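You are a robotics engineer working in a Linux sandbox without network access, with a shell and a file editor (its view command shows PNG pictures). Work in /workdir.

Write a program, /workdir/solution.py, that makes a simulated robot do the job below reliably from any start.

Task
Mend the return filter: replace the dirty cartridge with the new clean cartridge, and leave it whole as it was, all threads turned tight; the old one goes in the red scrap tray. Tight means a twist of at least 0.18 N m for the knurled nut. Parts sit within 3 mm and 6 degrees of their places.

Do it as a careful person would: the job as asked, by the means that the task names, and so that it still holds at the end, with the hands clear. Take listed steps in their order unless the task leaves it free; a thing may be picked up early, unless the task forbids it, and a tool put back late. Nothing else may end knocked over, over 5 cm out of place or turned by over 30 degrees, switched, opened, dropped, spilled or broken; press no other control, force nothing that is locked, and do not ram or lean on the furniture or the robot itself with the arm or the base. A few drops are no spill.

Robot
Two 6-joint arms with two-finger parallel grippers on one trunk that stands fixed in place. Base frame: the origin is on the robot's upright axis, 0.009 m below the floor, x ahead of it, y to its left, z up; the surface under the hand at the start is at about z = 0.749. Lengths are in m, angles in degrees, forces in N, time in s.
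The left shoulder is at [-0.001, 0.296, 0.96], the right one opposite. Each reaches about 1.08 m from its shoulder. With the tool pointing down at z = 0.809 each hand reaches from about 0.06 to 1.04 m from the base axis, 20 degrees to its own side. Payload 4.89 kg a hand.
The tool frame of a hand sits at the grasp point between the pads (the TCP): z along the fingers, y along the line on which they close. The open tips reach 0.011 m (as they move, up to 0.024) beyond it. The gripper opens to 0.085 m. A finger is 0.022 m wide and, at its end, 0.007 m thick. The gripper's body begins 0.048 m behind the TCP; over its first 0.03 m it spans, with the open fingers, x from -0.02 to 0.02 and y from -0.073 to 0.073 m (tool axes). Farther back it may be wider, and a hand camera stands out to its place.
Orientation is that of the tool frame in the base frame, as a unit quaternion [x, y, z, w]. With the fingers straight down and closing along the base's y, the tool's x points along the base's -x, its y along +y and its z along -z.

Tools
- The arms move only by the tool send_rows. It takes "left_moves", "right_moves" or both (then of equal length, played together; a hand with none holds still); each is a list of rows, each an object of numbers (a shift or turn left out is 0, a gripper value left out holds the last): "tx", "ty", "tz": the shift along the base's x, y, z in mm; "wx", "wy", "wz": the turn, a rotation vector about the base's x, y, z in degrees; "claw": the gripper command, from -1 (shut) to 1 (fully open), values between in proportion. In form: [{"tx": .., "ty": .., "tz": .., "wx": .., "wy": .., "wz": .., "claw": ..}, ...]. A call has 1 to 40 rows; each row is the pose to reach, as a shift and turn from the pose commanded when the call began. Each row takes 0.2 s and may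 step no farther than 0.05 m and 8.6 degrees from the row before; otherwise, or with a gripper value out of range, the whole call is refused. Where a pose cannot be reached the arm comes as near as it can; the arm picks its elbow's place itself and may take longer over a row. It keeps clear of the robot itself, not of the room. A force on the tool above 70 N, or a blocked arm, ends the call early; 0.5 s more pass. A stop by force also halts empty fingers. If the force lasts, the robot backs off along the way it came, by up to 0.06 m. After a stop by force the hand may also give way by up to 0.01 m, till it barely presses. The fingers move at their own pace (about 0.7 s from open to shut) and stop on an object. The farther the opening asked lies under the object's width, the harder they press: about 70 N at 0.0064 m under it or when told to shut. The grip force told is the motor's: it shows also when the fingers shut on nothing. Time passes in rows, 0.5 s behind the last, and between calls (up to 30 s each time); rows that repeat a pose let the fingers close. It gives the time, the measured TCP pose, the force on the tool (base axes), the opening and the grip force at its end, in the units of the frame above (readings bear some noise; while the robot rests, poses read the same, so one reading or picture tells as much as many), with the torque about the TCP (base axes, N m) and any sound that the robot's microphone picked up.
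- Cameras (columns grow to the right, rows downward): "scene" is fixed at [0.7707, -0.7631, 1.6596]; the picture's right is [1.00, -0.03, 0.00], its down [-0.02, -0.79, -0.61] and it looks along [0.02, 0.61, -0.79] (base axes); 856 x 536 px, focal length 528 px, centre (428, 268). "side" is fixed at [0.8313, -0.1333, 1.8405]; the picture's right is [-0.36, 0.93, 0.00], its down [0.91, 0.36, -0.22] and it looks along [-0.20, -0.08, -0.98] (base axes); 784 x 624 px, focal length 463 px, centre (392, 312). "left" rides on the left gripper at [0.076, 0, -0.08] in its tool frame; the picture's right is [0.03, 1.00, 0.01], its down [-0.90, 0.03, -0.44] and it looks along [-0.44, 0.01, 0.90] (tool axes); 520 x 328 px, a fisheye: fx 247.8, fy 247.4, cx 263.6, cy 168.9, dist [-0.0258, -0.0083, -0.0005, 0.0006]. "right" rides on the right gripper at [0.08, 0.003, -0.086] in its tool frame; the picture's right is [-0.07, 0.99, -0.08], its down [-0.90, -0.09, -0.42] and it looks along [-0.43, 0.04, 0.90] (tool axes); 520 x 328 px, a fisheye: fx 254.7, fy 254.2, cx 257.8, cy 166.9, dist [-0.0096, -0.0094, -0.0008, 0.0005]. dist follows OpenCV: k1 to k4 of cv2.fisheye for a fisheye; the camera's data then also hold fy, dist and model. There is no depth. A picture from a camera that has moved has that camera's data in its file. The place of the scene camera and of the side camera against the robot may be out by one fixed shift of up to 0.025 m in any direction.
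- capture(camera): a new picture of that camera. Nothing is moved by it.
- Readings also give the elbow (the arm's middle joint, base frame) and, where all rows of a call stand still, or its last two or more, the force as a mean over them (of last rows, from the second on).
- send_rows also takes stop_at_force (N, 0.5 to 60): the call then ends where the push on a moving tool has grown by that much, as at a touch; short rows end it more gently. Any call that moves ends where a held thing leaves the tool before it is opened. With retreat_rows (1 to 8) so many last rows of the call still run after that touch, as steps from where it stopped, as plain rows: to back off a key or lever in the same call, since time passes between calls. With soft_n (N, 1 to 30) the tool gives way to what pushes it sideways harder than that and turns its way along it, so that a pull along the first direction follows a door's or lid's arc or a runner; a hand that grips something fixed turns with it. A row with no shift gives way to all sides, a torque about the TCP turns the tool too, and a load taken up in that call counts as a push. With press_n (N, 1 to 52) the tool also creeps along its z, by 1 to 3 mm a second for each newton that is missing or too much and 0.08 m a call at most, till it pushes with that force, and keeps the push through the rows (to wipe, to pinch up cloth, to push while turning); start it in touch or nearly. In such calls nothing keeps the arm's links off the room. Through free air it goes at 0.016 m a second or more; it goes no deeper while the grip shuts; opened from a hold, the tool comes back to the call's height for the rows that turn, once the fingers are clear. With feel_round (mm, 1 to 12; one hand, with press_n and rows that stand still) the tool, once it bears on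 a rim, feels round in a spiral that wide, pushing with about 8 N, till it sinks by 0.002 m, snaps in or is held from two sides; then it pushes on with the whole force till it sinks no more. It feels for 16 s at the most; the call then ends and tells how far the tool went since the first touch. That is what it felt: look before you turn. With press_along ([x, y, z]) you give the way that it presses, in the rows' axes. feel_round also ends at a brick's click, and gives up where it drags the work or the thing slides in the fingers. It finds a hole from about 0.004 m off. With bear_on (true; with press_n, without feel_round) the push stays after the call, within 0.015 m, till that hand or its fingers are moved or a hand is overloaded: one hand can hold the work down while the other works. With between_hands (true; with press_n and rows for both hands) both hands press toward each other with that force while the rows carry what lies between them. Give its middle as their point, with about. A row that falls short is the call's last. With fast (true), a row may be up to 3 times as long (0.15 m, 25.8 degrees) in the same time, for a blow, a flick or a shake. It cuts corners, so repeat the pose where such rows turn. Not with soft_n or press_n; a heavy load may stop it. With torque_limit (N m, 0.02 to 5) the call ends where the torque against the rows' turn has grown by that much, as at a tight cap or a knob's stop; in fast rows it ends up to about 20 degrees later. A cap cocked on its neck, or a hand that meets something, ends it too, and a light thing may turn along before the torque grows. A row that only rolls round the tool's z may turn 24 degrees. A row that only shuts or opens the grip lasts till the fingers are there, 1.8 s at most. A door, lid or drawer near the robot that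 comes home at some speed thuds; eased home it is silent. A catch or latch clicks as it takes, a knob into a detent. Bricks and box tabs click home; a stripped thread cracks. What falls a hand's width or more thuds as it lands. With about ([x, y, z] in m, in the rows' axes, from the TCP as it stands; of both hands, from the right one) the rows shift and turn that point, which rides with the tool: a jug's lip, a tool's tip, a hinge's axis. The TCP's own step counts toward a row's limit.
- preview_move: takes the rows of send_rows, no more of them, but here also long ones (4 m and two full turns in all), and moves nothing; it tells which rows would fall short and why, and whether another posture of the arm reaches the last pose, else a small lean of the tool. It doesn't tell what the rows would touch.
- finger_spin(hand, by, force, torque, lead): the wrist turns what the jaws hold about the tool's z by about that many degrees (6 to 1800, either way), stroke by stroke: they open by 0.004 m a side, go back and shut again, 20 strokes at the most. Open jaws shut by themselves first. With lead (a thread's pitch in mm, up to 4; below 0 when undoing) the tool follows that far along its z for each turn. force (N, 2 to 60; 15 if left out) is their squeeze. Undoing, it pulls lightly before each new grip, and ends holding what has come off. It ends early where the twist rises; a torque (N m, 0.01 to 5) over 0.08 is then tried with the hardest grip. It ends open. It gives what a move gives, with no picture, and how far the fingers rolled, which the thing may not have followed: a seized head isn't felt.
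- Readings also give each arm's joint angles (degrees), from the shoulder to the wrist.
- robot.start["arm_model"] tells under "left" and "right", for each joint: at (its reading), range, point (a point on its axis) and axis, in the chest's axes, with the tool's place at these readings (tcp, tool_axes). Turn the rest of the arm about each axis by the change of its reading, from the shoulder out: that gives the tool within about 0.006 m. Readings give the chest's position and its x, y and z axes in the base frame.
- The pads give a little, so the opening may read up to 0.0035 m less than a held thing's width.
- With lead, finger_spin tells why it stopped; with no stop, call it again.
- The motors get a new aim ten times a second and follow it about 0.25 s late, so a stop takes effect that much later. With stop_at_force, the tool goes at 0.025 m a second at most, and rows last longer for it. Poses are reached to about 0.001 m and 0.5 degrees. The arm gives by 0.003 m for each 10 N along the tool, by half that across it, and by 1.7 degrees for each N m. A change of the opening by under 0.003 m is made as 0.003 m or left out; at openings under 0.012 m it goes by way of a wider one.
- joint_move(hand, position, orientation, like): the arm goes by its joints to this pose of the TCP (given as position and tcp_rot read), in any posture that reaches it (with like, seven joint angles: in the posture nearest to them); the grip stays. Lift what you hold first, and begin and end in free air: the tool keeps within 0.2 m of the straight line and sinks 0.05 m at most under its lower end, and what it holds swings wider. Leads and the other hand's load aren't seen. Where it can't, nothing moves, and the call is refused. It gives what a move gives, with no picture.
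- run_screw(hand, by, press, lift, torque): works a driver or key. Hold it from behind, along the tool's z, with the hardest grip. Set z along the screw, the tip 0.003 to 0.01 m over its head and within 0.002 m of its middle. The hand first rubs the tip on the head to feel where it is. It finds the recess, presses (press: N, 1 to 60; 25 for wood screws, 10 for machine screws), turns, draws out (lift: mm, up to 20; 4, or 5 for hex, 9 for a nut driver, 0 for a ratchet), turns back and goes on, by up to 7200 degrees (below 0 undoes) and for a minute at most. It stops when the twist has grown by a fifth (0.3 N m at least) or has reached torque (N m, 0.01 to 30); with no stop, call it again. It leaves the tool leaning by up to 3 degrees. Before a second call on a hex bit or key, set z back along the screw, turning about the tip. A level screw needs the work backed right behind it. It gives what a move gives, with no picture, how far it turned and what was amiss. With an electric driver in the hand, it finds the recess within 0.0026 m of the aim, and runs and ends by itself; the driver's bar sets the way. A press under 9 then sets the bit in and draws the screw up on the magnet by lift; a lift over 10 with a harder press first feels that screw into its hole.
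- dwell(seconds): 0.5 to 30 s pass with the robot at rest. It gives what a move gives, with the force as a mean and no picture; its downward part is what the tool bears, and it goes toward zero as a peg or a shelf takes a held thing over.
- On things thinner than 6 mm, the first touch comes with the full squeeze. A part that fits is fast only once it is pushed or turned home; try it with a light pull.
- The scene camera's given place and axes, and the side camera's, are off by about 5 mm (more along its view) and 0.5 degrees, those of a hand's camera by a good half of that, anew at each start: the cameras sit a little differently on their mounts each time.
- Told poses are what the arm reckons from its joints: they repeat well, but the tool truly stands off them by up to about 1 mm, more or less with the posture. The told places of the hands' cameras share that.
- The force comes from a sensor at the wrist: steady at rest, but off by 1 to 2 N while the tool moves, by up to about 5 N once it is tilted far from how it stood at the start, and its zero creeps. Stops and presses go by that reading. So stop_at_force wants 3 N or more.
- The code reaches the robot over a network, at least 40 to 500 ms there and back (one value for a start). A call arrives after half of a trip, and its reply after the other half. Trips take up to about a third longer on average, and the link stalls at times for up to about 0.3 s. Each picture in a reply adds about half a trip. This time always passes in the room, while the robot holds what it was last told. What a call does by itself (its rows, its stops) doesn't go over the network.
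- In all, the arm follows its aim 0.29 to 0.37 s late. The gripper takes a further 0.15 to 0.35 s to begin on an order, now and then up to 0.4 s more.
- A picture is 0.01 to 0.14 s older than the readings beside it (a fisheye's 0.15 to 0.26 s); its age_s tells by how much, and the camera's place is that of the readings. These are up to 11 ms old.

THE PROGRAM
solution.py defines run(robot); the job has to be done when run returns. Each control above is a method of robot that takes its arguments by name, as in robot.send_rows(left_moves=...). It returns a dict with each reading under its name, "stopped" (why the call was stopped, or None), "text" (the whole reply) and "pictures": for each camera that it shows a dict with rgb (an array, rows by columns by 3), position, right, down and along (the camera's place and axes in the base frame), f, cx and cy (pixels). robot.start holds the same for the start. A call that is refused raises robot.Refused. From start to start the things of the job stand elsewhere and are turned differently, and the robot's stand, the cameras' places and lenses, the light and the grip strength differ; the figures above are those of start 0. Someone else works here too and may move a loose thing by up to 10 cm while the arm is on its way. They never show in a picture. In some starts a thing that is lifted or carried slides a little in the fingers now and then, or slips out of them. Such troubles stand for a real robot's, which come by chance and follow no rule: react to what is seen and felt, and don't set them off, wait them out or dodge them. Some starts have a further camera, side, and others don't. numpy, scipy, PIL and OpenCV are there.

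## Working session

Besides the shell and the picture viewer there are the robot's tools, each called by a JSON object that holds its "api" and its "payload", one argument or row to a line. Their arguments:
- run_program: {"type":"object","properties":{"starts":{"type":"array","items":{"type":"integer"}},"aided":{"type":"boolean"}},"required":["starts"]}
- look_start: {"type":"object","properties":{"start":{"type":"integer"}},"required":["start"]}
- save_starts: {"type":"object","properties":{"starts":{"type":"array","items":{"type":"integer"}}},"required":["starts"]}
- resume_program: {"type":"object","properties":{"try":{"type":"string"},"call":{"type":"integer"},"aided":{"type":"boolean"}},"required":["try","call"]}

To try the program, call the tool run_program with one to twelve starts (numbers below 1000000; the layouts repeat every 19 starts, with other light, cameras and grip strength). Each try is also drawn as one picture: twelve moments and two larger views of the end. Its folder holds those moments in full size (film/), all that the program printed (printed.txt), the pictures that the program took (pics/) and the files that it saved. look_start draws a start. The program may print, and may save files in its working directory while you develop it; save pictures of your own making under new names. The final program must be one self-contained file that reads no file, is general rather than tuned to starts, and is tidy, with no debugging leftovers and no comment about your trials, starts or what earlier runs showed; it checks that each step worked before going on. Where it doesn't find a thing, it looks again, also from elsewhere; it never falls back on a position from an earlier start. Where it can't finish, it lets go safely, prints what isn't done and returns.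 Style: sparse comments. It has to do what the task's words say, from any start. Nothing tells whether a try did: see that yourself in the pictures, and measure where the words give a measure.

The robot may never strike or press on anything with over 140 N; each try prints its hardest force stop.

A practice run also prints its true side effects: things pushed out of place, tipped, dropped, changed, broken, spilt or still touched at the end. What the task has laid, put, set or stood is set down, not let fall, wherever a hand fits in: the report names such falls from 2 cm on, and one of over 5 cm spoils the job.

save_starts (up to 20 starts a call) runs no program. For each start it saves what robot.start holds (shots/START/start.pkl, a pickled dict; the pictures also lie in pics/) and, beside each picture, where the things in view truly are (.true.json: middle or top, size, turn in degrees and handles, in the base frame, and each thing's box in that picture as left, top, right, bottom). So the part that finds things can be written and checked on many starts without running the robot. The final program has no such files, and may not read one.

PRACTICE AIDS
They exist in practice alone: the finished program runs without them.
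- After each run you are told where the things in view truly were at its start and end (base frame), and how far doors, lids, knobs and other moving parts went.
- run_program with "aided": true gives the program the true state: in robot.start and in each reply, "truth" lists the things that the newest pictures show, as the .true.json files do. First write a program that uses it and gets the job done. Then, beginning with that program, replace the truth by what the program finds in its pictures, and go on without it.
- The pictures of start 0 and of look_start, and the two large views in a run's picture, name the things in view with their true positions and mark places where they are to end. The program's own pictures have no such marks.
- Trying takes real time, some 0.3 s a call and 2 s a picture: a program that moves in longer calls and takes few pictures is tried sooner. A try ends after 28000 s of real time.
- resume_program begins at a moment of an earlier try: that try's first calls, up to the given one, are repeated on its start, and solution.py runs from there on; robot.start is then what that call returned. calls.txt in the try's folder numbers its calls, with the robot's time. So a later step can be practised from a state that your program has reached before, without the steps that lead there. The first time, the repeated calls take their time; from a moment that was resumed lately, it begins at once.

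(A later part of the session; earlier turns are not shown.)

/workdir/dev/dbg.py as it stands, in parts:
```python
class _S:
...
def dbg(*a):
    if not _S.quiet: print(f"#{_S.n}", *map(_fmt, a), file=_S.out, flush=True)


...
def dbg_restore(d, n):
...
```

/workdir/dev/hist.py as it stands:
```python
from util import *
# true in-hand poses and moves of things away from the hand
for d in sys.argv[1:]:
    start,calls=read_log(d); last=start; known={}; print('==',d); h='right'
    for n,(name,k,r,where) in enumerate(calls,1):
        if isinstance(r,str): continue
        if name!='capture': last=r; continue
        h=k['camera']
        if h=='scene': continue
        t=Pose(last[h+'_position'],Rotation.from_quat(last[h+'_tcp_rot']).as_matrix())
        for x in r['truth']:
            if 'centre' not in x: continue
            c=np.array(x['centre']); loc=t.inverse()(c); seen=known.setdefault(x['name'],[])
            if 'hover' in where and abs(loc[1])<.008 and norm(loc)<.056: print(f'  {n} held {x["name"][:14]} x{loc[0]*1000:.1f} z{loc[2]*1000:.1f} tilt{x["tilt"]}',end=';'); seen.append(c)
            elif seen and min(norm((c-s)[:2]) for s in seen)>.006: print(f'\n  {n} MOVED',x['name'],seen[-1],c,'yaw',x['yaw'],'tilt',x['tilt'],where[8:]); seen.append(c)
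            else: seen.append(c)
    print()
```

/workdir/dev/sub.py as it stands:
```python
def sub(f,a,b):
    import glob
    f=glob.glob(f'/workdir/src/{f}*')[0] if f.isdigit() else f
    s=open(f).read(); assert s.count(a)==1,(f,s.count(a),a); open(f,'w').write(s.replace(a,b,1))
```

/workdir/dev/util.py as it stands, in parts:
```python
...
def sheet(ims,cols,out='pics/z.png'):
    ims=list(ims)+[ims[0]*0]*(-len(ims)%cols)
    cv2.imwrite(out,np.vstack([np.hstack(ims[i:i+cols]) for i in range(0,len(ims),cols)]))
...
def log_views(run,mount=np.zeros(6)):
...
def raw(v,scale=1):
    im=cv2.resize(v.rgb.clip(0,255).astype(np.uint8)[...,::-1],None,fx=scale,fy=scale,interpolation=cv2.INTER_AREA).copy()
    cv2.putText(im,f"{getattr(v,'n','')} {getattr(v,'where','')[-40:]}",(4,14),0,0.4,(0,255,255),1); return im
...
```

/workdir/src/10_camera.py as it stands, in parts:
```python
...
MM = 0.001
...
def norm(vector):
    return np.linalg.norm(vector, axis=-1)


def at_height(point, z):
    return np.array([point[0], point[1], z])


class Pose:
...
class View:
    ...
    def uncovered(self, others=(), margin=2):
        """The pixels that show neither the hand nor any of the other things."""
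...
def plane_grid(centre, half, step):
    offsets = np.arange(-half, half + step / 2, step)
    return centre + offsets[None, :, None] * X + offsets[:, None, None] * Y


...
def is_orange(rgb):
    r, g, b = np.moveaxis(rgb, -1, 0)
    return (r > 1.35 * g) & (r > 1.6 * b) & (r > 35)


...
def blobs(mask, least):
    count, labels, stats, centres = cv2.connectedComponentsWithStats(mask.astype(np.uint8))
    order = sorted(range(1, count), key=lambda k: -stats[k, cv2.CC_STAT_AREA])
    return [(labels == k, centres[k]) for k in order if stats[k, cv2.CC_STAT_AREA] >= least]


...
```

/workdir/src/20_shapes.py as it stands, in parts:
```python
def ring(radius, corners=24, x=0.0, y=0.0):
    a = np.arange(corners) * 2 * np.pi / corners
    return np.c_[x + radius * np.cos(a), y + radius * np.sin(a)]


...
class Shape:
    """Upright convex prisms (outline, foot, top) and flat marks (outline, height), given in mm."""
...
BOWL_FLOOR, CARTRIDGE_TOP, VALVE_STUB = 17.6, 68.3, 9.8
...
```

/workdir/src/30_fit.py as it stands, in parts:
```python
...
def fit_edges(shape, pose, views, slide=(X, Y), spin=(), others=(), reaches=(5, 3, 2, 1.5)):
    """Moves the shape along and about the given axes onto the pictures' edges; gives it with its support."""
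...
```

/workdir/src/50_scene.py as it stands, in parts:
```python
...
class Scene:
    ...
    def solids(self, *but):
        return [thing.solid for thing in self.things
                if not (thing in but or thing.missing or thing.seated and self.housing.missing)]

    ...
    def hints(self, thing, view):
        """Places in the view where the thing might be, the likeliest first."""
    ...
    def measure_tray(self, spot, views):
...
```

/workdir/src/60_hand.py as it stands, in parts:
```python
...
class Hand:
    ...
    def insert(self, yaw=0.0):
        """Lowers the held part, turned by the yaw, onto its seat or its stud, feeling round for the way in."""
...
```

```bash
cd /workdir; cut -c1-210 runs/014_start1/dbg.txt | grep -v "plausible1 filter bowl"
```

```text
#25 calibrated [0.7474 -0.2278 0.7502] -40.22 0.9882 [1.2 1.2 6 -0.89 -3.9 -1.1] 32
#25 ===== unscrew near nut
#32 tray 1017 -429.8 125.2 122.4 49.9 0.9369
#39 fits 0:0.51 90:0.21 90:0.20 90:0.19
#39 free clean cartridge [0.9322 -0.3191 0.7838] yaw -3.8 tilt 0 0.722 | err [-0.8 -0.1 -0.2] true yaw -40.0 tilt 0
#39 plausible3 clean cartridge [0.9322 -0.3191 0.7838] yaw -3.8 tilt 0 0.722 [0.36 0.01] | err [-0.8 -0.1 -0.2] true yaw -40.0 tilt 0
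#41 rise -1.051
#41 plausible1 near nut [0.6988 -0.1869 0.8248] yaw -40.0 tilt 0 0.8337 [0.83 0] | err [-0.2  0.1 -2.2] true yaw -40.0 tilt 0
#43 round near nut [-0.23 0.19 -0.48] (array([-0., -0.,  0.]), -39.98836355824341) risk 0.004
#44    reply t 169.7 force:25 by:-1800 lead:-1.25 [0.6984 -0.1869 0.8545] w 0.0351 F [-0.4, 0.3, -0.7] 
#46    reply t 239.9 force:25 by:-1800 lead:-1.25 [0.6985 -0.1868 0.8552] w 0.0363 F [-0.9, -0.2, -0.4] 
#48    reply t 307.5 force:25 by:-1800 lead:-1.25 [0.6983 -0.1871 0.8573] w 0.0351 F [-0.2, 0.0, -0.5] 
#50    reply t 327.8 force:25 by:-1800 lead:-1.25 [0.6980 -0.1873 0.8592] w 0.0254 F [-0.6, 0.1, -0.9] it has come off its thread and is still held
#50 take near nut 0.0254 0.0225 0.0275 [-0.00023 0 0.033]
#54 held near nut [0.7575 -0.0773 0.7825] yaw 161.0 tilt 0 0.6184 [0.004 -0.025 -4] 0 | err [-0.5  0.7 -1.5] true yaw -19.0 tilt 2
#55    reply t 337.7  [0.7577 -0.0777 0.7904] w 0 F [-1.0, 0.2, 0.1] stopped in row 3 (right hand): the held thing left the tool; the commanded pose is now the measured one
#55 SETBACK the near nut slipped out of the fingers
#65 fits 0:0.69 45:0.40 45:0.38 90:0.37 90:0.35 45:0.35 90:0.33 180:0.29
#65 free near nut [0.7584 -0.0784 0.7583] yaw 2.5 tilt 0 0.6907 | err [-0.6 -0.4 -0.7] true yaw -17.0 tilt 0
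#65 plausible3 near nut [0.7585 -0.0784 0.7585] yaw 0.0 tilt 0 0.6896 [0.83 0.16] | err [-0.5 -0.4 -0.5] true yaw -17.0 tilt 0
#65 ===== unscrew far nut
#67 rise 1.034
#67 plausible1 far nut [0.7965 -0.2694 0.8269] yaw -40.3 tilt 0 0.8383 [0.79 0.046] | err [-0.5  0.6 -1.1] true yaw 136.0 tilt 0
#70 round far nut [-0.019 -0.062 0.12] (array([-0., -0.,  0.]), -40.2736776914999) risk 0.015
#71    reply t 445.9 force:25 by:-1800 lead:-1.25 [0.7961 -0.2694 0.8550] w 0.0371 F [-0.9, 0.0, -0.4] 
#73    reply t 511.4 force:25 by:-1800 lead:-1.25 [0.7963 -0.2690 0.8553] w 0.0374 F [-0.8, -0.3, -0.1] 
#75    reply t 546.6 force:25 by:-1800 lead:-1.25 [0.7963 -0.2694 0.8602] w 0.0254 F [-0.6, -0.4, 0.1] it has come off its thread and is still held
#75 take far nut 0.0254 0.0225 0.0275 [-1.9e-05 0 0.033]
#78 held far nut [0.8376 -0.1381 0.7827] yaw 149.7 tilt 0 0.7236 [0.017 -0.03 -4] 0 | err [-0.4 -0.1 -0.3] true yaw -32.0 tilt 1
#80 lowered far nut [0.41 0.81 -0.2] (array([ 0.,  0., -0.]), 149.73006386240567) risk 0.003
#83 plausible1 far nut [0.8375 -0.1372 0.7585] yaw 149.7 tilt 0 0.7798 [0.8 0.2] | err [-0.5 -0.2 -0.5] true yaw -32.0 tilt 0
#83 ===== lay_aside cover
#86 rise -0.2259
#86 plausible1 cover [0.7472 -0.2275 0.8412] yaw -40.5 tilt 0 0.7465 [0.97 0] | err [-0.8  0.5 -0.8] true yaw -40.0 tilt 0
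#88 round cover [-0.44 0.17 -0.16] (array([-0., -0.,  0.]), -40.45673688653912) risk 0
#89 take cover 0.023 0.02082 0.02582 [-0.00044 0 0.076]
#90    reply t 578.7 stop_at_force:55 [0.7472 -0.2280 0.9101] w 0 F [-0.7, 0.4, -1.0] stopped in row 6 (right hand): the held thing left the tool; the commanded pose is now the measured one
#90 SETBACK the cover slipped out of the fingers
#97 rise -0.06135
#97 plausible3 cover [0.7474 -0.2280 0.8413] yaw -41.0 tilt 0 0.6776 [0.91 0] | err [-0.6 -0.  -0.7] true yaw -41.0 tilt 0
#99 rise -0.1802
#99 plausible1 cover [0.7474 -0.2279 0.8412] yaw -41.3 tilt 0 0.7487 [0.88 0] | err [-0.6  0.1 -0.8] true yaw -41.0 tilt 0
#101 round cover [-0.2 -0.089 0.042] (array([-0., -0.,  0.]), -41.26732027834002) risk 0
#102 take cover 0.023 0.02082 0.02582 [-0.0002 0 0.076]
#106 held cover [0.6773 -0.0573 0.8017] yaw -101.0 tilt 0 0.7115 [0.68 2e-13 -0.21] -0.1457 | err [-0.7  0.7 -0.3] true yaw -101.0 tilt 0
#108 lowered cover [0.46 0.09 -0.016] (array([-0.,  0.,  0.]), -101.32669179425872) risk 0
#111 plausible1 cover [0.6779 -0.0574 0.7815] yaw -101.1 tilt 0 0.8224 [0.95 0] | err [-0.1  0.6 -0.5] true yaw -101.0 tilt 0
#111 ===== lay_aside bypass valve
#113 rise 0.5372
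#113 plausible1 bypass valve [0.7472 -0.2281 0.8385] yaw -37.1 tilt 0 0.6774 [0.59 0] | err [ 0.2 -0.1 -0.5] true yaw -40.0 tilt 0
#116 round bypass valve [-0.24 -0.48 -0.82] (array([-0., -0.,  0.]), -37.07628145518187) risk 0
#117 take bypass valve 0.023 0.02082 0.02582 [-0.00024 0 0.037]
#121 held bypass valve [0.8971 -0.1979 0.7813] yaw -37.2 tilt 0 0.5577 [0.0054 -0.0041 1.1] 0 | err [-0.9  0.1 -1.7] true yaw -38.0 tilt 1
#123 lowered bypass valve [0.29 0.54 -0.3] (array([-0., -0.,  0.]), -37.1948102161281) risk 0.008
#126 plausible1 bypass valve [0.8972 -0.1971 0.7628] yaw -36.5 tilt 0 0.7497 [0.81 0.0018] | err [-0.8  0.9 -0.2] true yaw -38.0 tilt 0
#126 ===== scrap dirty cartridge
#128 rise 0.1787
#128 plausible1 dirty cartridge [0.7479 -0.2277 0.8015] yaw -40.2 tilt 0 0.8653 [0.24 0] | err [-0.1  0.3 -0.5] true yaw -40.0 tilt 0
#131 round dirty cartridge [0.036 -0.0071 0.4] (array([29.0407, 34.375 , -0.    ]), -40.191852212428046) risk 0.029
#132 take dirty cartridge 0.0425 0.03979 0.04479 [-0.043 0 0.056]
#137 held dirty cartridge [1.0013 -0.4171 0.8341] yaw 105.2 tilt 1 0.7874 [0.61 3.1e-13 -0.1] 0.7555 | err [-0.7 -0.1 -0.9] true yaw 106.0 tilt 0
#137 plausible1 scrap tray [1.0182 -0.4294 0.7652] yaw 49.8 tilt 0 0.4818 [0.7 0] | err [-9.8  9.6 -0.8] true yaw -40.0 tilt 0
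#139 lowered dirty cartridge [0.14 0.23 -0.81] (array([-43.4667, -11.6469,   0.    ]), 105.00000000000001) risk 0.042
#142 plausible1 dirty cartridge [1.0014 -0.4167 0.7879] yaw 105.0 tilt 0 0.8668 [0.25 0] | err [-0.6  0.3 -0.1] true yaw 106.0 tilt 0
#142 ===== fit clean cartridge
#144 plausible1 clean cartridge [0.9321 -0.3189 0.7838] yaw -3.8 tilt 0 0.6989 [0.4 0.027] | err [-0.9  0.1 -0.2] true yaw -40.0 tilt 0
#146 round clean cartridge [0.0026 -0.038 0.032] (array([-0.2329,  0.4174,  0.    ]), -33.80021113135909) risk 0.029
#147 take clean cartridge 0.0425 0.03979 0.04479 [2.6e-06 5.2e-35 0.071]
#150 held clean cartridge [0.7469 -0.2279 0.8680] yaw 34.7 tilt 1 0.5543 [0.38 0.0077 0.38] 0.7674 | err [-1.1  0.1 -1. ] true yaw -2.0 tilt 0
#153 lowered clean cartridge [0.42 -0.28 0.28] (array([ 0., -0.,  0.]), 4.745195587573256) risk 0.009
#156 rise 0.09832
#156 plausible1 clean cartridge [0.7471 -0.2277 0.8014] yaw -40.2 tilt 0 0.8438 [0.24 0] | err [-0.9  0.3 -0.6] true yaw -2.0 tilt 0
#156 ===== fit bypass valve
#158 plausible1 bypass valve [0.8977 -0.1972 0.7628] yaw -36.7 tilt 0 0.7831 [0.81 0.0006] | err [-0.3  0.8 -0.2] true yaw -38.0 tilt 0
#160 round bypass valve [0.23 -0.054 0.18] (array([-0., -0.,  0.]), -36.68816606415938) risk 0.007
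#161 take bypass valve 0.023 0.02082 0.02582 [0.00023 0 0.038]
#164 held bypass valve [0.7469 -0.2277 0.8718] yaw -40.2 tilt 0 0.5971 [-0.0018 -0.00082 0.69] 0 | err [-0.1  0.3 -1.2] true yaw -40.0 tilt 1
#167 lowered bypass valve [-0.32 0.44 0.8] (array([-0., -0.,  0.]), -40.26590207389203) risk 0
#170 rise -0.6073
#170 plausible1 bypass valve [0.7476 -0.2278 0.8374] yaw -41.6 tilt 0 0.6791 [0.57 0] | err [-0.4  0.2 -1.6] true yaw -40.0 tilt 0
#170 ===== fit cover
#172 plausible1 cover [0.6780 -0.0577 0.7815] yaw -101.1 tilt 0 0.808 [0.95 0] | err [-0.   0.3 -0.5] true yaw -101.0 tilt 0
#174 round cover [0.3834 0.1293 0.7266] (array([-0., -0.,  0.]), -41.09324140703904) risk 0
#175 take cover 0.023 0.02082 0.02582 [0.00038 -1.7e-34 0.076]
#178 held cover [0.7471 -0.2284 0.9076] yaw -40.4 tilt 0 0.6851 [0.52 -3e-14 -0.0012] -0.2838 | err [ 0.1 -0.4 -0.4] true yaw -40.0 tilt 0
#181 lowered cover [0.4 -0.043 0.42] (array([ 0., -0.,  0.]), 19.77467096700523) risk 0
#184 rise 0.2595
#184 plausible1 cover [0.7471 -0.2277 0.8417] yaw -40.3 tilt 0 0.6699 [0.95 0] | err [ 0.1  0.3 -0.3] true yaw -40.0 tilt 0
#184 ===== screw_on near nut
#186 plausible1 near nut [0.7582 -0.0780 0.7585] yaw 161.0 tilt 0 0.7959 [0.78 0.22] | err [-0.8 -0.  -0.5] true yaw -17.0 tilt 0
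#188 round near nut [-0.05 0.63 0.21] (array([-0., -0.,  0.]), -34.00000000000001) risk 0
#189 take near nut 0.025 0.0225 0.0275 [-5e-05 4.1e-36 0.033]
#192 held near nut [0.6982 -0.1861 0.8602] yaw -80.7 tilt 0 0.6065 [-0.0082 -0.0012 -1.2] 0 | err [-0.8 -1.1  1.2] true yaw 101.0 tilt 1
#196 lowered near nut [0.39 -0.013 1.6] (array([ 0., -0.,  0.]), 84.8865717092647) risk 0.001
#198 pull [0.6989 -0.1867 0.8595] -1.9
#199 pull [0.6988 -0.1867 0.8595] 0.5
#200 pull [0.6988 -0.1867 0.8595] 5
#205 rise 6.644
#205 plausible1 near nut [0.6991 -0.1866 0.8325] yaw -40.4 tilt 0 0.8297 [0.85 0] | err [ 0.1 -0.6 -1.5] true yaw -118.0 tilt 0
#207 round near nut [-0.16 0.057 0.32] (array([-0.,  0.,  0.]), -145.36333580632342) risk 0.004
#209    reply t 906.9 force:25 by:1800 lead:1.25 torque:0.33 [0.6998 -0.1865 0.8507] w 0.0374 F [-0.3, 0.0, 0.1] 
#211    reply t 977.1 force:25 by:1800 lead:1.25 torque:0.33 [0.6985 -0.1867 0.8484] w 0.0374 F [-0.5, 0.3, -0.2] 
#213    reply t 1027 force:25 by:1800 lead:1.25 torque:0.33 [0.6987 -0.1862 0.8503] w 0.0374 F [-0.3, -0.1, 0.1] the twist at the wrist rose to the torque asked for
#215 rise -0.3538
#215 plausible1 near nut [0.6987 -0.1862 0.8255] yaw -40.4 tilt 0 0.7499 [0.86 0] | err [-0.3 -0.2 -1.5] true yaw -162.0 tilt 0
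#215 ===== screw_on far nut
#217 plausible1 far nut [0.8373 -0.1373 0.7585] yaw 149.7 tilt 0 0.8083 [0.8 0.2] | err [-0.7 -0.3 -0.5] true yaw -32.0 tilt 0
#219 round far nut [0.3 0.47 0.11] (array([-0., -0.,  0.]), -45.269936137594364) risk 0.002
#220 take far nut 0.0254 0.0225 0.0275 [0.0003 4.1e-36 0.033]
#223 held far nut [0.7961 -0.2700 0.8575] yaw -80.7 tilt 0 0.6626 [-0.0031 0.00015 0.55] 0 | err [-0.9 -0.  -0.5] true yaw 98.0 tilt 1
#225 lowered far nut [-0.15 -0.056 0.9] (array([ 0., -0.,  0.]), 84.65142611413195) risk 0.004
#227 pull [0.7955 -0.2696 0.8587] -3.2
#228 pull [0.7955 -0.2696 0.8587] 2.1
#229 pull [0.7956 -0.2696 0.8587] 5.2
#234 rise 7.115
#234 plausible1 far nut [0.7959 -0.2696 0.8330] yaw -40.7 tilt 0 0.8261 [0.79 0.061] | err [-0.1  0.4 -1. ] true yaw -122.0 tilt 0
#236 round far nut [-0.41 -0.27 0.12] (array([-0.,  0.,  0.]), -145.71796947285387) risk 0.015
#238    reply t 1148 force:25 by:1800 lead:1.25 torque:0.33 [0.7958 -0.2699 0.8519] w 0.0374 F [-0.5, -0.1, 0.2] 
#239    reply t 1217 force:25 by:1800 lead:1.25 torque:0.33 [0.7963 -0.2693 0.8496] w 0.0374 F [-0.6, 0.0, 0.0] 
#241    reply t 1267 force:25 by:1800 lead:1.25 torque:0.33 [0.7962 -0.2695 0.8507] w 0.0371 F [-0.8, 0.1, -0.7] the twist at the wrist rose to the torque asked for
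#243 rise -0.1435
#243 plausible1 far nut [0.7959 -0.2698 0.8257] yaw -40.6 tilt 0 0.8158 [0.77 0.054] | err [-0.1  0.2 -1.3] true yaw -166.0 tilt 0
```

View /workdir/runs/014_start1/film.png

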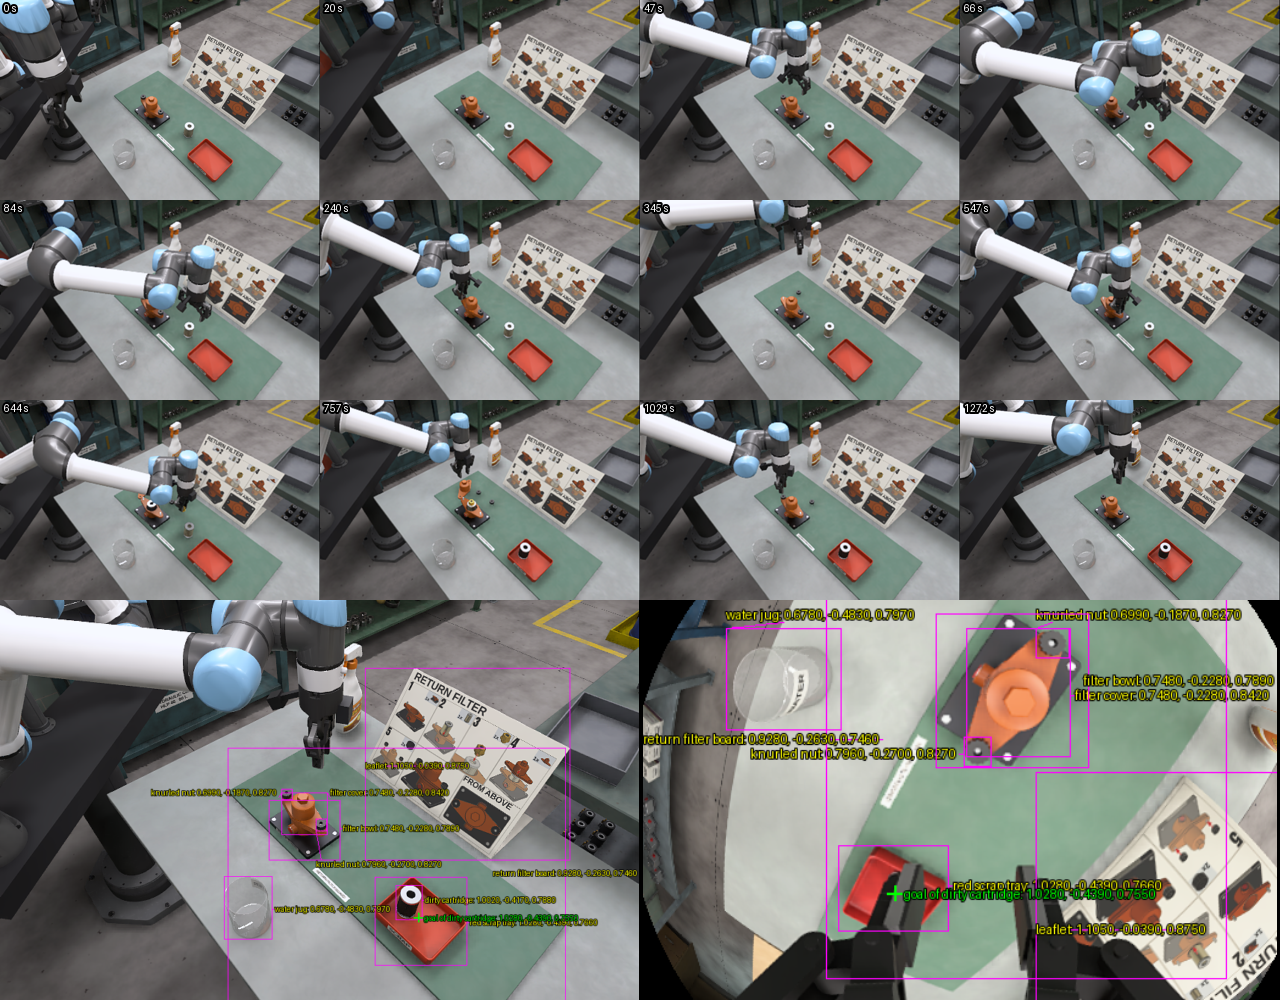

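```bash
cd /workdir && for s in 4 5 11; do echo "== $s"; grep -E "tray|SETBACK|fits|free|plausible3|calibrated|pull|regrasp|lowered .*(nut|dirty)|held" runs/014_start$s/dbg.txt | cut -c1-175; done
```

```text
== 4
#25 calibrated [0.7017 0.0625 0.7417] 3.784 1.001 [-1.9 -3.7 -0.047 3.6 2.5 -2.4] 32
#32 tray 1036 104.9 110.6 131.5 3.945 0.9101
#39 fits 0:0.68 90:0.20 90:0.18 90:0.17
#39 free clean cartridge [0.8977 0.1257 0.7744] yaw 0.7 tilt 0 0.77 | err [-0.3  0.7 -1.6] true yaw 4.0 tilt 0
#39 plausible3 clean cartridge [0.8977 0.1257 0.7744] yaw 0.7 tilt 0 0.77 [0.34 0.002] | err [-0.3  0.7 -1.6] true yaw 4.0 tilt 0
#48    reply t 293.6 force:25 by:-1800 lead:-1.25 [0.6370 0.0577 0.8543] w 0.0256 F [0.4, 0.1, -0.4] it has come off its thread and is still held
#52 held near nut [0.5520 0.0721 0.7707] yaw 134.4 tilt 0 0.6582 [0.00046 -0.007 -1.6] 0 | err [ 1.  -0.9 -0.3] true yaw -45.0 tilt 1
#54 lowered near nut [-0.13 0.19 -1.5] (array([ 0.,  0., -0.]), 134.35296733229487) risk 0
#67    reply t 460.5 force:25 by:-1800 lead:-1.25 [0.7669 0.0660 0.8513] w 0.0256 F [0.1, -1.0, 0.0] it has come off its thread and is still held
#71 held far nut [0.8317 0.1726 0.7735] yaw 133.6 tilt 0 0.6773 [-0.013 -0.011 -3.8] 0 | err [ 0.7 -0.4 -1.5] true yaw -12.0 tilt 1
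#73 lowered far nut [0.23 -0.13 -0.61] (array([ 0.,  0., -0.]), 133.58585684421968) risk 0
#89 held cover [0.6509 0.1727 0.7938] yaw 3.8 tilt 0 0.7021 [0.49 4.5e-16 -0.12] 0.2006 | err [-0.1 -0.3 -0.2] true yaw 4.0 tilt 0
#107 held bypass valve [0.8315 0.0925 0.7743] yaw 4.2 tilt 0 0.5134 [0.0011 -0.002 0.51] 0 | err [ 0.5 -0.5 -1.7] true yaw 5.0 tilt 0
#121 held dirty cartridge [1.0378 0.1050 0.8250] yaw -0.0 tilt 0 0.6612 [-0.48 -2.3e-15 1.4] 0.0492 | err [ 0.8 -0.  -1. ] true yaw 1.0 tilt 0
#121 plausible1 scrap tray [1.0370 0.1060 0.7567] yaw 3.8 tilt 0 0.462 [0.86 0.012] | err [-13.    1.   -0.3] true yaw 4.0 tilt 0
#121 SETBACK the scrap tray is not where it should be
#123 held dirty cartridge [0.9331 0.1933 0.7916] yaw 33.4 tilt 0 0.5307 [-0.87 -2.7e-15 1.6] 0.02677 | err [ 1.1  0.3 -1.4] true yaw 34.0 tilt 0
#125 lowered dirty cartridge [0.033 -0.45 3] (array([ 19.2697, -29.2178,   0.    ]), 33.405603069381954) risk 0
#137 tray 1049 105.7 135.8 131.5 3.945 0.9787
#146 held dirty cartridge [1.0486 0.1056 0.8244] yaw 0.2 tilt 2 0.5535 [-0.027 -1.3e-14 0.22] 2.186 | err [ 3.6 -0.4 -3.6] true yaw 1.0 tilt 1
#146 plausible1 scrap tray [1.0471 0.1036 0.7567] yaw 3.7 tilt 0 0.5278 [0.83 0.018] | err [-2.9 -1.4 -0.3] true yaw 4.0 tilt 0
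#148 lowered dirty cartridge [0.43 0.24 -2.8] (array([  0., -40.,   0.]), 0.0) risk 0
#160 held clean cartridge [0.7008 0.0628 0.8627] yaw -11.1 tilt 1 0.5612 [1.5 -0.0072 -0.53] -0.8287 | err [-1.2  0.8 -0.3] true yaw -8.0 tilt 1
#173 held bypass valve [0.7015 0.0625 0.8643] yaw 3.6 tilt 0 0.5749 [0 0 0.84] 0 | err [-0.5 -0.5 -0.7] true yaw 4.0 tilt 0
#189 held cover [0.7023 0.0619 0.9002] yaw 3.6 tilt 0 0.6611 [-0.71 0.0082 -0.3] 0.1417 | err [ 0.3 -0.1 -0.8] true yaw 4.0 tilt 0
#207 held near nut [0.6370 0.0583 0.8514] yaw -166.2 tilt 0 0.6163 [0.00099 -0.0018 -0.5] 0 | err [ 0.  -0.7 -0.6] true yaw 15.0 tilt 0
#209 lowered near nut [0.02 -0.3 -0.59] (array([ 0., -0.,  0.]), 58.69078817039758) risk 0
#211 pull [0.6371 0.0579 0.8491] -0.3
#212 pull [0.6368 0.0585 0.8494] 7.6
#236 held far nut [0.7668 0.0675 0.8514] yaw -156.9 tilt 0 0.5976 [0 0 0.19] 0 | err [-0.2 -0.5 -0.6] true yaw 58.0 tilt 0
#238 lowered far nut [-0.068 0.0022 -0.39] (array([ 0., -0.,  0.]), 68.12100839464517) risk 0
#240 pull [0.7663 0.0667 0.8487] 0.7
#241 pull [0.7662 0.0667 0.8487] 2.4
#242 pull [0.7662 0.0667 0.8487] 6.5
== 5
#25 calibrated [0.7614 -0.1340 0.7379] -42.41 0.9919 [-0.94 -0.54 -3.8 1.2 -2.8 -3.1] 33
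#32 tray 1032 -355.4 112.4 141.9 47.42 0.9757
#39 fits 0:0.58 90:0.26 90:0.24 90:0.23
#39 free clean cartridge [0.9431 -0.2316 0.7713] yaw -0.2 tilt 0 0.7667 | err [ 0.1  0.4 -1.7] true yaw -42.0 tilt 0
#39 plausible3 clean cartridge [0.9431 -0.2316 0.7713] yaw -0.2 tilt 0 0.7667 [0.39 0.022] | err [ 0.1  0.4 -1.7] true yaw -42.0 tilt 0
#48    reply t 248.7 force:25 by:-1800 lead:-1.25 [0.7146 -0.0907 0.8484] w 0.0252 F [-0.2, -0.5, -1.0] it has come off its thread and is still held
#52 held near nut [0.7112 0.0358 0.7683] yaw 168.0 tilt 0 0.5977 [0.00067 0.0064 -1.6] 0 | err [-0.8 -0.2 -1.7] true yaw -11.0 tilt 0
#54 lowered near nut [0.29 0.18 -2.3] (array([ 0.,  0., -0.]), 168.04789835789904) risk 0.004
#68    reply t 432.8 force:25 by:-1800 lead:-1.25 [0.8085 -0.1770 0.8479] w 0.0252 F [-0.3, -0.3, -0.5] it has come off its thread and is still held
#72 held far nut [0.8113 -0.0043 0.7687] yaw 156.9 tilt 1 0.6115 [-7.6e-05 -0.019 -1.9] 0 | err [-0.7 -0.3 -1.3] true yaw 67.0 tilt 1
#74 lowered far nut [0.28 0.11 -2.5] (array([ 0.,  0., -0.]), 156.93150321720117) risk 0.006
#86    reply t 468.9 stop_at_force:55 [0.7616 -0.1342 0.9205] w 0 F [0.1, -0.4, -0.2] stopped in row 11 (right hand): the held thing left the tool; the commanded pose is now t
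#86 SETBACK the cover slipped out of the fingers
#93 plausible3 cover [0.7614 -0.1346 0.8290] yaw -42.3 tilt 0 0.7042 [0.93 0] | err [-0.6  0.4 -1. ] true yaw -42.0 tilt 0
#103 held cover [0.9112 -0.1047 0.7894] yaw -42.1 tilt 0 0.7863 [-0.74 -0.0029 0.034] -0.3531 | err [-0.8  0.3 -0.6] true yaw -42.0 tilt 0
#118 held bypass valve [0.7713 0.0754 0.7701] yaw -43.6 tilt 0 0.6483 [-0.00045 -0.00019 0.086] 0 | err [-0.7  0.4 -0.9] true yaw -43.0 tilt 1
#133 held dirty cartridge [1.0099 -0.3345 0.8190] yaw 119.8 tilt 1 0.8298 [-0.9 -2.1e-13 0.54] -0.9843 | err [-0.1  0.5 -2. ] true yaw 120.0 tilt 0
#133 plausible1 scrap tray [1.0326 -0.3545 0.7529] yaw 47.8 tilt 0 0.757 [0.82 0.0021] | err [-1.4  1.5 -0.1] true yaw -42.0 tilt 0
#135 lowered dirty cartridge [0.024 -0.11 -0.64] (array([-25.9808, -15.    ,   0.    ]), 119.99999999999999) risk 0.019
#146 held clean cartridge [0.7609 -0.1350 0.8571] yaw 62.7 tilt 1 0.6817 [0.71 3.7e-14 -0.69] 1.306 | err [-1.1  0.  -0.9] true yaw 20.0 tilt 0
#161 held bypass valve [0.7605 -0.1345 0.8575] yaw -42.5 tilt 0 0.572 [0.015 0.0014 3.3] 0 | err [-1.5  0.5 -0.5] true yaw -42.0 tilt 0
#175 held cover [0.7608 -0.1341 0.8935] yaw -42.4 tilt 1 0.72 [-0.32 5.4e-14 1.1] 1.222 | err [-0.2 -0.1 -2.5] true yaw -43.0 tilt 0
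#191    reply t 674.4  [0.7115 0.0147 0.8199] w 0 F [0.1, 0.0, -0.6] stopped in row 5 (right hand): the held thing left the tool; the commanded pose is now the measured one
#191 SETBACK the near nut slipped out of the fingers
#201 fits 0:0.77 45:0.48 45:0.47 45:0.46 90:0.41 90:0.40 90:0.38 180:0.33
#201 free near nut [0.7118 0.0300 0.7454] yaw 1.5 tilt 0 0.7885 | err [-0.2  0.  -1.6] true yaw -7.0 tilt 0
#201 plausible3 near nut [0.7118 0.0300 0.7462] yaw 0.0 tilt 0 0.768 [0.81 0.19] | err [-0.2  0.  -0.8] true yaw -7.0 tilt 0
#209 held near nut [0.7137 -0.0900 0.8463] yaw -22.5 tilt 0 0.6347 [-0.0018 0.00047 -0.42] 0 | err [-0.3  0.  -0.7] true yaw 139.0 tilt 0
#212 lowered near nut [-0.034 -0.12 -0.99] (array([ 0.,  0., -0.]), 97.5906592285334) risk 0.001
#214 pull [0.7135 -0.0910 0.8446] -2
#215 pull [0.7135 -0.0910 0.8446] 1.7
#216 pull [0.7135 -0.0910 0.8447] 7.6
#240 held far nut [0.8090 -0.1769 0.8419] yaw -72.5 tilt 0 0.6042 [0.012 -0.023 4.1] 0 | err [-0.   0.1 -1.1] true yaw -165.0 tilt 0
#246 lowered far nut [0.059 -0.33 -1.4] (array([ 0.,  0., -0.]), 92.97976694058484) risk 0
#248 pull [0.8080 -0.1773 0.8475] -3.2
#249 pull [0.8080 -0.1773 0.8475] 0.7
#250 pull [0.8080 -0.1773 0.8475] 2.9
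#251 pull [0.8079 -0.1773 0.8476] 6.6
== 11
#25 calibrated [0.7172 -0.2090 0.7495] 3.05 1.008 [-0.8 -1.1 -3.1 2.8 -6.6 -4.2] 30
#32 tray 1045 -170.9 105.8 114.8 3.18 0.916
#39 fits 0:0.46 90:0.19 90:0.18 90:0.15
#39 free clean cartridge [0.9143 -0.1478 0.7840] yaw 4.0 tilt 0 0.6869 | err [0.3 0.2 1. ] true yaw 3.0 tilt 0
#39 plausible3 clean cartridge [0.9143 -0.1478 0.7840] yaw 4.0 tilt 0 0.6869 [0.38 0.019] | err [0.3 0.2 1. ] true yaw 3.0 tilt 0
#50    reply t 247.6 force:25 by:-1800 lead:-1.25 [0.6524 -0.2131 0.8614] w 0.0255 F [0.0, 0.0, -0.5] it has come off its thread and is still held
#53 held near nut [0.5668 -0.1589 0.7811] yaw 153.9 tilt 0 0.659 [0.0084 -0.007 -2.4] 0 | err [-0.2  0.1  1.1] true yaw 12.0 tilt 1
#55 lowered near nut [0.62 -0.033 0.38] (array([ 0.,  0., -0.]), 153.86996052936624) risk 0.004
#67    reply t 462.1 force:25 by:-1800 lead:-1.25 [0.7829 -0.2063 0.8624] w 0.0255 F [0.0, 0.4, -0.7] it has come off its thread and is still held
#70 held far nut [0.7872 -0.0790 0.7816] yaw 153.3 tilt 0 0.4987 [-0.0045 -0.019 -3.2] 0 | err [ 1.2 -1.   2.6] true yaw -26.0 tilt 1
#72 lowered far nut [-0.045 -0.086 1.9] (array([ 0.,  0., -0.]), 153.28954983408627) risk 0
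#84 held cover [0.6275 -0.0588 0.8009] yaw 2.7 tilt 0 0.7083 [0.0044 -1.3e-14 0.2] -0.1516 | err [0.5 0.2 0.9] true yaw 3.0 tilt 0
#100 held bypass valve [0.8672 -0.0588 0.7810] yaw 4.8 tilt 0 0.5817 [0.0023 0.0025 1.2] 0 | err [ 0.2  0.2 -1. ] true yaw 4.0 tilt 0
#116 held dirty cartridge [1.0452 -0.1720 0.8319] yaw 179.9 tilt 3 0.8498 [0.64 -0.01 1.3] 2.987 | err [ 1.2 -1.  -0.1] true yaw 180.0 tilt 0
#116 plausible1 scrap tray [1.0343 -0.1707 0.7645] yaw 3.3 tilt 0 0.4156 [0.28 0] | err [-31.7  -0.7  -0.5] true yaw 3.0 tilt 0
#116 SETBACK the scrap tray is not where it should be
#119 held dirty cartridge [0.8481 -0.1196 0.8005] yaw 153.3 tilt 2 0.8672 [0.058 -1.1e-13 0.78] 1.719 | err [ 1.1 -0.6  0.5] true yaw 153.0 tilt 0
#121 lowered dirty cartridge [-0.39 -0.089 3.2] (array([-37.6107, -24.707 ,   0.    ]), 123.30152086102667) risk 0
#133 tray 1066 -169.8 150.1 114.7 3.066 0.9743
#141 held dirty cartridge [1.0282 -0.1548 0.8359] yaw 135.1 tilt 2 0.631 [1.3 -1.5e-14 -4.4] -2.35 | err [ 4.2 -1.8 -0.1] true yaw 135.0 tilt 0
#141 plausible1 scrap tray [1.0689 -0.1707 0.7645] yaw 3.2 tilt 0 0.4477 [0.71 0.0091] | err [ 2.9 -0.7 -0.5] true yaw 3.0 tilt 0
#141 SETBACK the scrap tray is not where it should be
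#143 held dirty cartridge [0.8473 -0.1189 0.8019] yaw 152.9 tilt 1 0.7501 [-0.1 -9.3e-16 -0.71] 0.714 | err [4.3 0.1 0.9] true yaw 153.0 tilt 2
#145 lowered dirty cartridge [0.23 0.11 3.2] (array([  1.8775, -32.5964,   0.    ]), 3.296450679867219) risk 0
#157 tray 1066 -169.7 149.7 114.7 3.18 0.9772
#166 held dirty cartridge [1.0289 -0.1693 0.8357] yaw 120.0 tilt 2 0.7901 [1.4 -1.6e-13 -3.9] -1.706 | err [ 3.9 -2.3 -0.3] true yaw 120.0 tilt 0
#166 plausible1 scrap tray [1.0657 -0.1715 0.7645] yaw 2.9 tilt 0 0.5279 [0.73 0.013] | err [-0.3 -1.5 -0.5] true yaw 3.0 tilt 0
#168 lowered dirty cartridge [0.63 -0.58 0.48] (array([-16.6468, -28.833 ,   0.    ]), -29.999999999999993) risk inf
#179 held clean cartridge [0.7177 -0.2096 0.8696] yaw 3.4 tilt 1 0.5566 [0.29 -2.3e-14 0.43] 1.497 | err [-0.3 -0.6  0.6] true yaw 3.0 tilt 0
#193 held bypass valve [0.7176 -0.2087 0.8729] yaw 3.1 tilt 0 0.5361 [-0.00091 0.0017 0.43] 0 | err [-0.4 -0.7 -0.1] true yaw 3.0 tilt 0
#207 held cover [0.7173 -0.2098 0.9080] yaw 3.1 tilt 0 0.4311 [-0.37 0.016 1.2] -0.18 | err [ 0.3 -0.8  0. ] true yaw 3.0 tilt 0
#221 held near nut [0.6523 -0.2128 0.8604] yaw -127.2 tilt 0 0.6136 [0.0039 0.0017 -0.67] 0 | err [ 0.3 -0.8  1.4] true yaw 91.0 tilt 1
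#224 lowered near nut [0.061 -0.56 -0.29] (array([ 0., -0.,  0.]), 83.35683855231426) risk 0
#226 pull [0.6523 -0.2131 0.8590] -1.2
#227 pull [0.6523 -0.2131 0.8590] 1.9
#228 pull [0.6523 -0.2131 0.8590] 7.9
#249 held far nut [0.7826 -0.2045 0.8598] yaw -127.2 tilt 0 0.642 [-0.0021 0.005 -0.85] 0 | err [ 0.6 -0.5  1.8] true yaw 54.0 tilt 1
#252 lowered far nut [0.39 -0.15 -0.29] (array([ 0., -0.,  0.]), 83.12214630878833) risk 0
#254 pull [0.7823 -0.2058 0.8581] -0.4
#255 pull [0.7824 -0.2058 0.8581] 5.1
```

```bash
cd /workdir/dev && cat > /tmp/v.py <<'EOF'
import sys; sys.path.insert(0,'/workdir/dev')
from util import *
ims=[]
for s in (1,4,11):
    d=f'runs/014_start{s}'; _,V=log_views(d)
    n=int([l for l in open(d+'/dbg.txt') if ' tray ' in l][0].split()[0][1:])
    ims+=[raw(v,0.7) for v in V if v.n<=n][-4:]
sheet(ims,4)
EOF
python3 /tmp/v.py
```

```text
(no output)
```

View /workdir/pics/z.png

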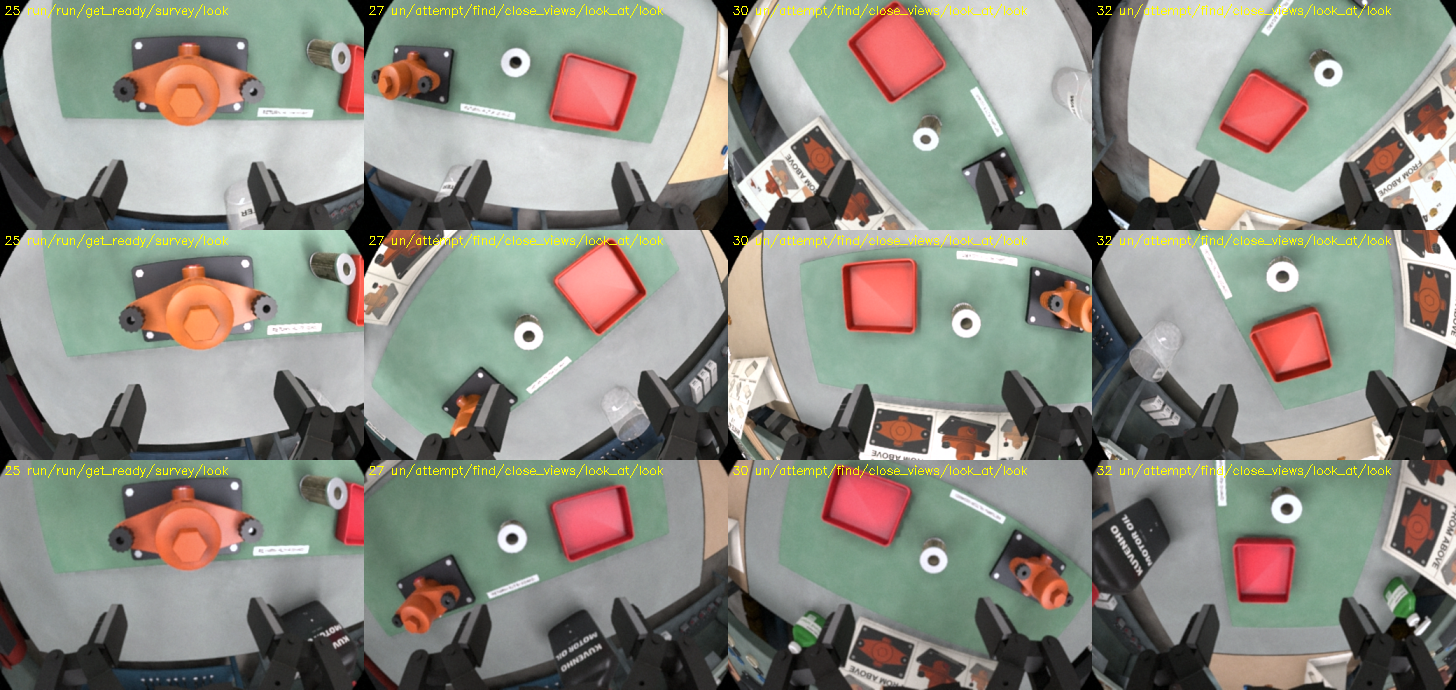

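```bash
cd /workdir/dev && cat > /tmp/v.py <<'EOF'
import sys; sys.path.insert(0,'/workdir/dev')
from util import *
ims=[]
for s,ns in ((1,(137,144)),(4,(121,146)),(5,(133,)),(11,(116,141,166))):
    d=f'runs/014_start{s}'; _,V=log_views(d)
    ims+=[raw(v,0.7) for v in V if v.n in ns]
sheet(ims,4)
EOF
python3 /tmp/v.py
```

```text
(no output)
```

View /workdir/pics/z.png

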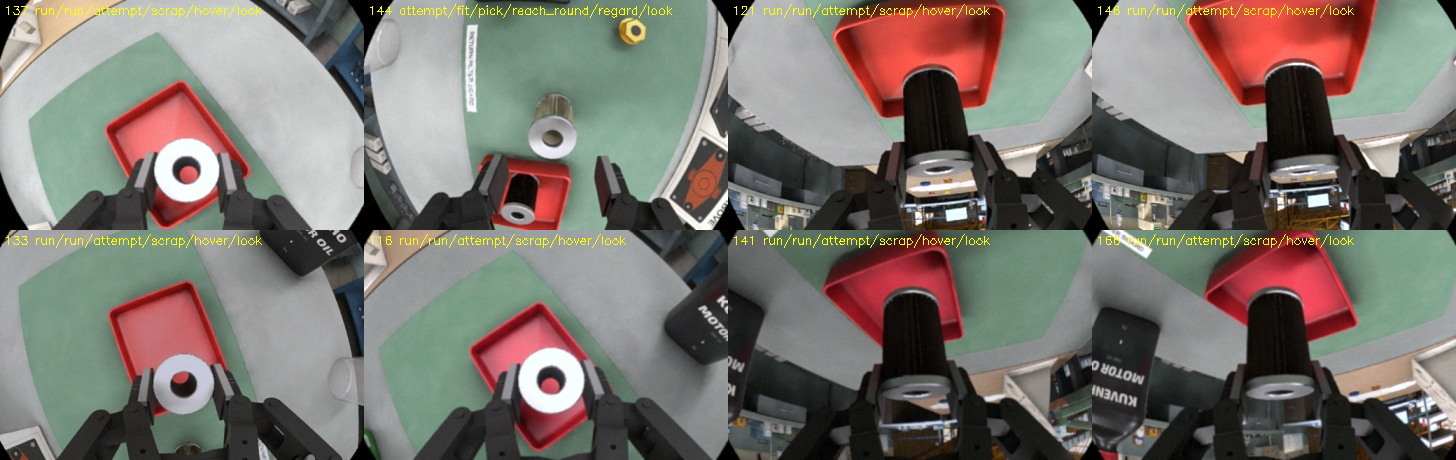

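```bash
cd /workdir && cat > /tmp/e.py <<'EOF'
import sys; sys.path.insert(0,'/workdir/dev')
from sub import sub
sub('50','''plane_grid(at_height(spot, self.board.z), 0.13, MM)''','''plane_grid(at_height(spot, self.board.z), 0.2, MM)''')
sub('50','''spot[2]) - spot) < 0.13
            for blob, _ in blobs(is_orange(view.smooth) & near & view.uncovered(self.solids()), 500)[:1]:
''','''spot[2]) - spot) < 0.05
            red = blobs(is_orange(view.smooth) & view.uncovered(self.solids()), 500)
            for blob in [blob for blob, _ in red if near[blob].any()][:1]:
''')
sub('70','for _ in range(4):\n            arm.send','for _ in range(7):\n            arm.send')
EOF
python3 /tmp/e.py; cat > dev/t17.py <<'EOF'
from util import *
from util import _S
T=CARTRIDGE_TOP
variants={'old':([(ring(21.2,36),3,T)],[(ring(9),T),(ring(9),0)]),
'marks':([(ring(21.2,36),0,T)],[(ring(9),T),(ring(9),0),(ring(21.2,36),3),(ring(21.2,36),T-3)])}
for r in (19.5,20.3):
  for c in (2,3): variants[f'caps{r}/{c}']=([(ring(21.2,36),0,c),(ring(r,36),c,T-c),(ring(21.2,36),T-c,T)],[(ring(9),T),(ring(9),0)])
res={k:[] for k in variants}
for s in (1,4,5,11):
    d=f'runs/014_start{s}'; ns=sorted(int(f.split('state')[1][:-4]) for f in glob.glob(d+'/state*'))
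    st,scene=dbg_restore(d,ns[0]); _,V=log_views(d,st['mount']); V={v.n:v for v in V}
    _S.n=s; h=scene.hints(scene.tray,V[14]); scene.measure_tray(h[0],[V[n] for n in V if 25<n<=32])
    for l in open(d+'/dbg.txt'):
        if 'cartridge' in l and ('plausible' in l or 'held' in l):
            n=int(l.split()[0][1:]); name=' '.join(l.split()[2:4]); k=3 if 'plausible3' in l else 1
            vs=[V[m] for m in V if m<=n][-k:]; t=[t for t in vs[-1].truth if t['name']==name and 'centre' in t]
            if not t: continue
            st,scene=dbg_restore(d,max(m for m in ns if m<n)); c=np.array(t[0]['centre'])
            for key,(p,m) in variants.items():
                sh=Shape(p,m,scene.size,1.5); pose,sup=fit_edges(sh,Pose(c-sh.middle),vs,others=[scene.housing.solid])
                res[key].append((sup,norm(pose(sh.middle)-c)/MM))
for k,r in res.items():
    r=np.array(r); print(k,'sup',r[:,0].mean().round(2),np.sort(r[:,0])[:5].round(2),'err',r[:,1].mean().round(2),np.sort(r[:,1])[-4:].round(1))
EOF
cd dev && python3 t17.py; for r in ../runs/014_start*; do python3 hist.py ${r#../} | grep -iE "clean|tray" | cut -c1-260; done
```

```text
#1 tray 1027 -438.5 125.2 149.4 49.76 0.9766
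#4 tray 1049 105.7 136.4 132.5 3.652 0.973
#5 tray 1032 -355.4 112.4 141.9 47.42 0.9757
#11 tray 1067 -169.7 149.5 114.8 3.27 0.9763
old sup 0.68 [0.42 0.43 0.47 0.48 0.5 ] err 1.11 [2.5 2.5 2.6 3.2]
marks sup 0.66 [0.4  0.41 0.41 0.43 0.46] err 1.11 [2.3 2.5 2.6 3.5]
caps19.5/2 sup 0.63 [0.23 0.33 0.34 0.41 0.42] err 0.96 [2.  2.1 2.2 2.6]
caps19.5/3 sup 0.62 [0.35 0.36 0.37 0.38 0.39] err 0.9 [1.9 2.  2.  2.3]
caps20.3/2 sup 0.67 [0.31 0.39 0.44 0.49 0.51] err 0.93 [2.  2.1 2.2 2.7]
caps20.3/3 sup 0.65 [0.39 0.4  0.43 0.46 0.47] err 0.94 [1.8 2.1 2.2 3. ]
  54 held knurled nut x0.5 z18.9 tilt2;  78 held knurled nut x0.3 z20.7 tilt1;  106 held filter cover x-0.1 z43.9 tilt0;  121 held bypass valve x-1.0 z24.1 tilt1;  137 held dirty cartridg x-17.8 z31.4 tilt0;  150 held clean cartridg x-0.7 z36.2 tilt0;  164 hel
  53 held knurled nut x0.3 z23.0 tilt1;  70 held knurled nut x-1.7 z24.5 tilt1;  84 held filter cover x0.9 z46.3 tilt0;  100 held bypass valve x0.2 z25.5 tilt0;  116 held dirty cartridg x-19.4 z31.6 tilt0;  119 held dirty cartridg x-20.1 z31.8 tilt0;  141 held
  52 held knurled nut x-1.1 z22.8 tilt1;  71 held knurled nut x-1.4 z20.0 tilt1;  89 held filter cover x1.0 z44.2 tilt0;  107 held bypass valve x0.8 z24.3 tilt0;  121 held dirty cartridg x15.0 z34.4 tilt0;  123 held dirty cartridg x14.7 z34.1 tilt0;  146 held 
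  52 held knurled nut x0.3 z22.0 tilt0;  72 held knurled nut x0.8 z21.6 tilt1;  103 held filter cover x-1.2 z44.2 tilt0;  118 held bypass valve x-0.4 z24.6 tilt1;  133 held dirty cartridg x-12.5 z35.3 tilt0;  146 held clean cartridg x-0.5 z35.2 tilt0;  161 hel
```

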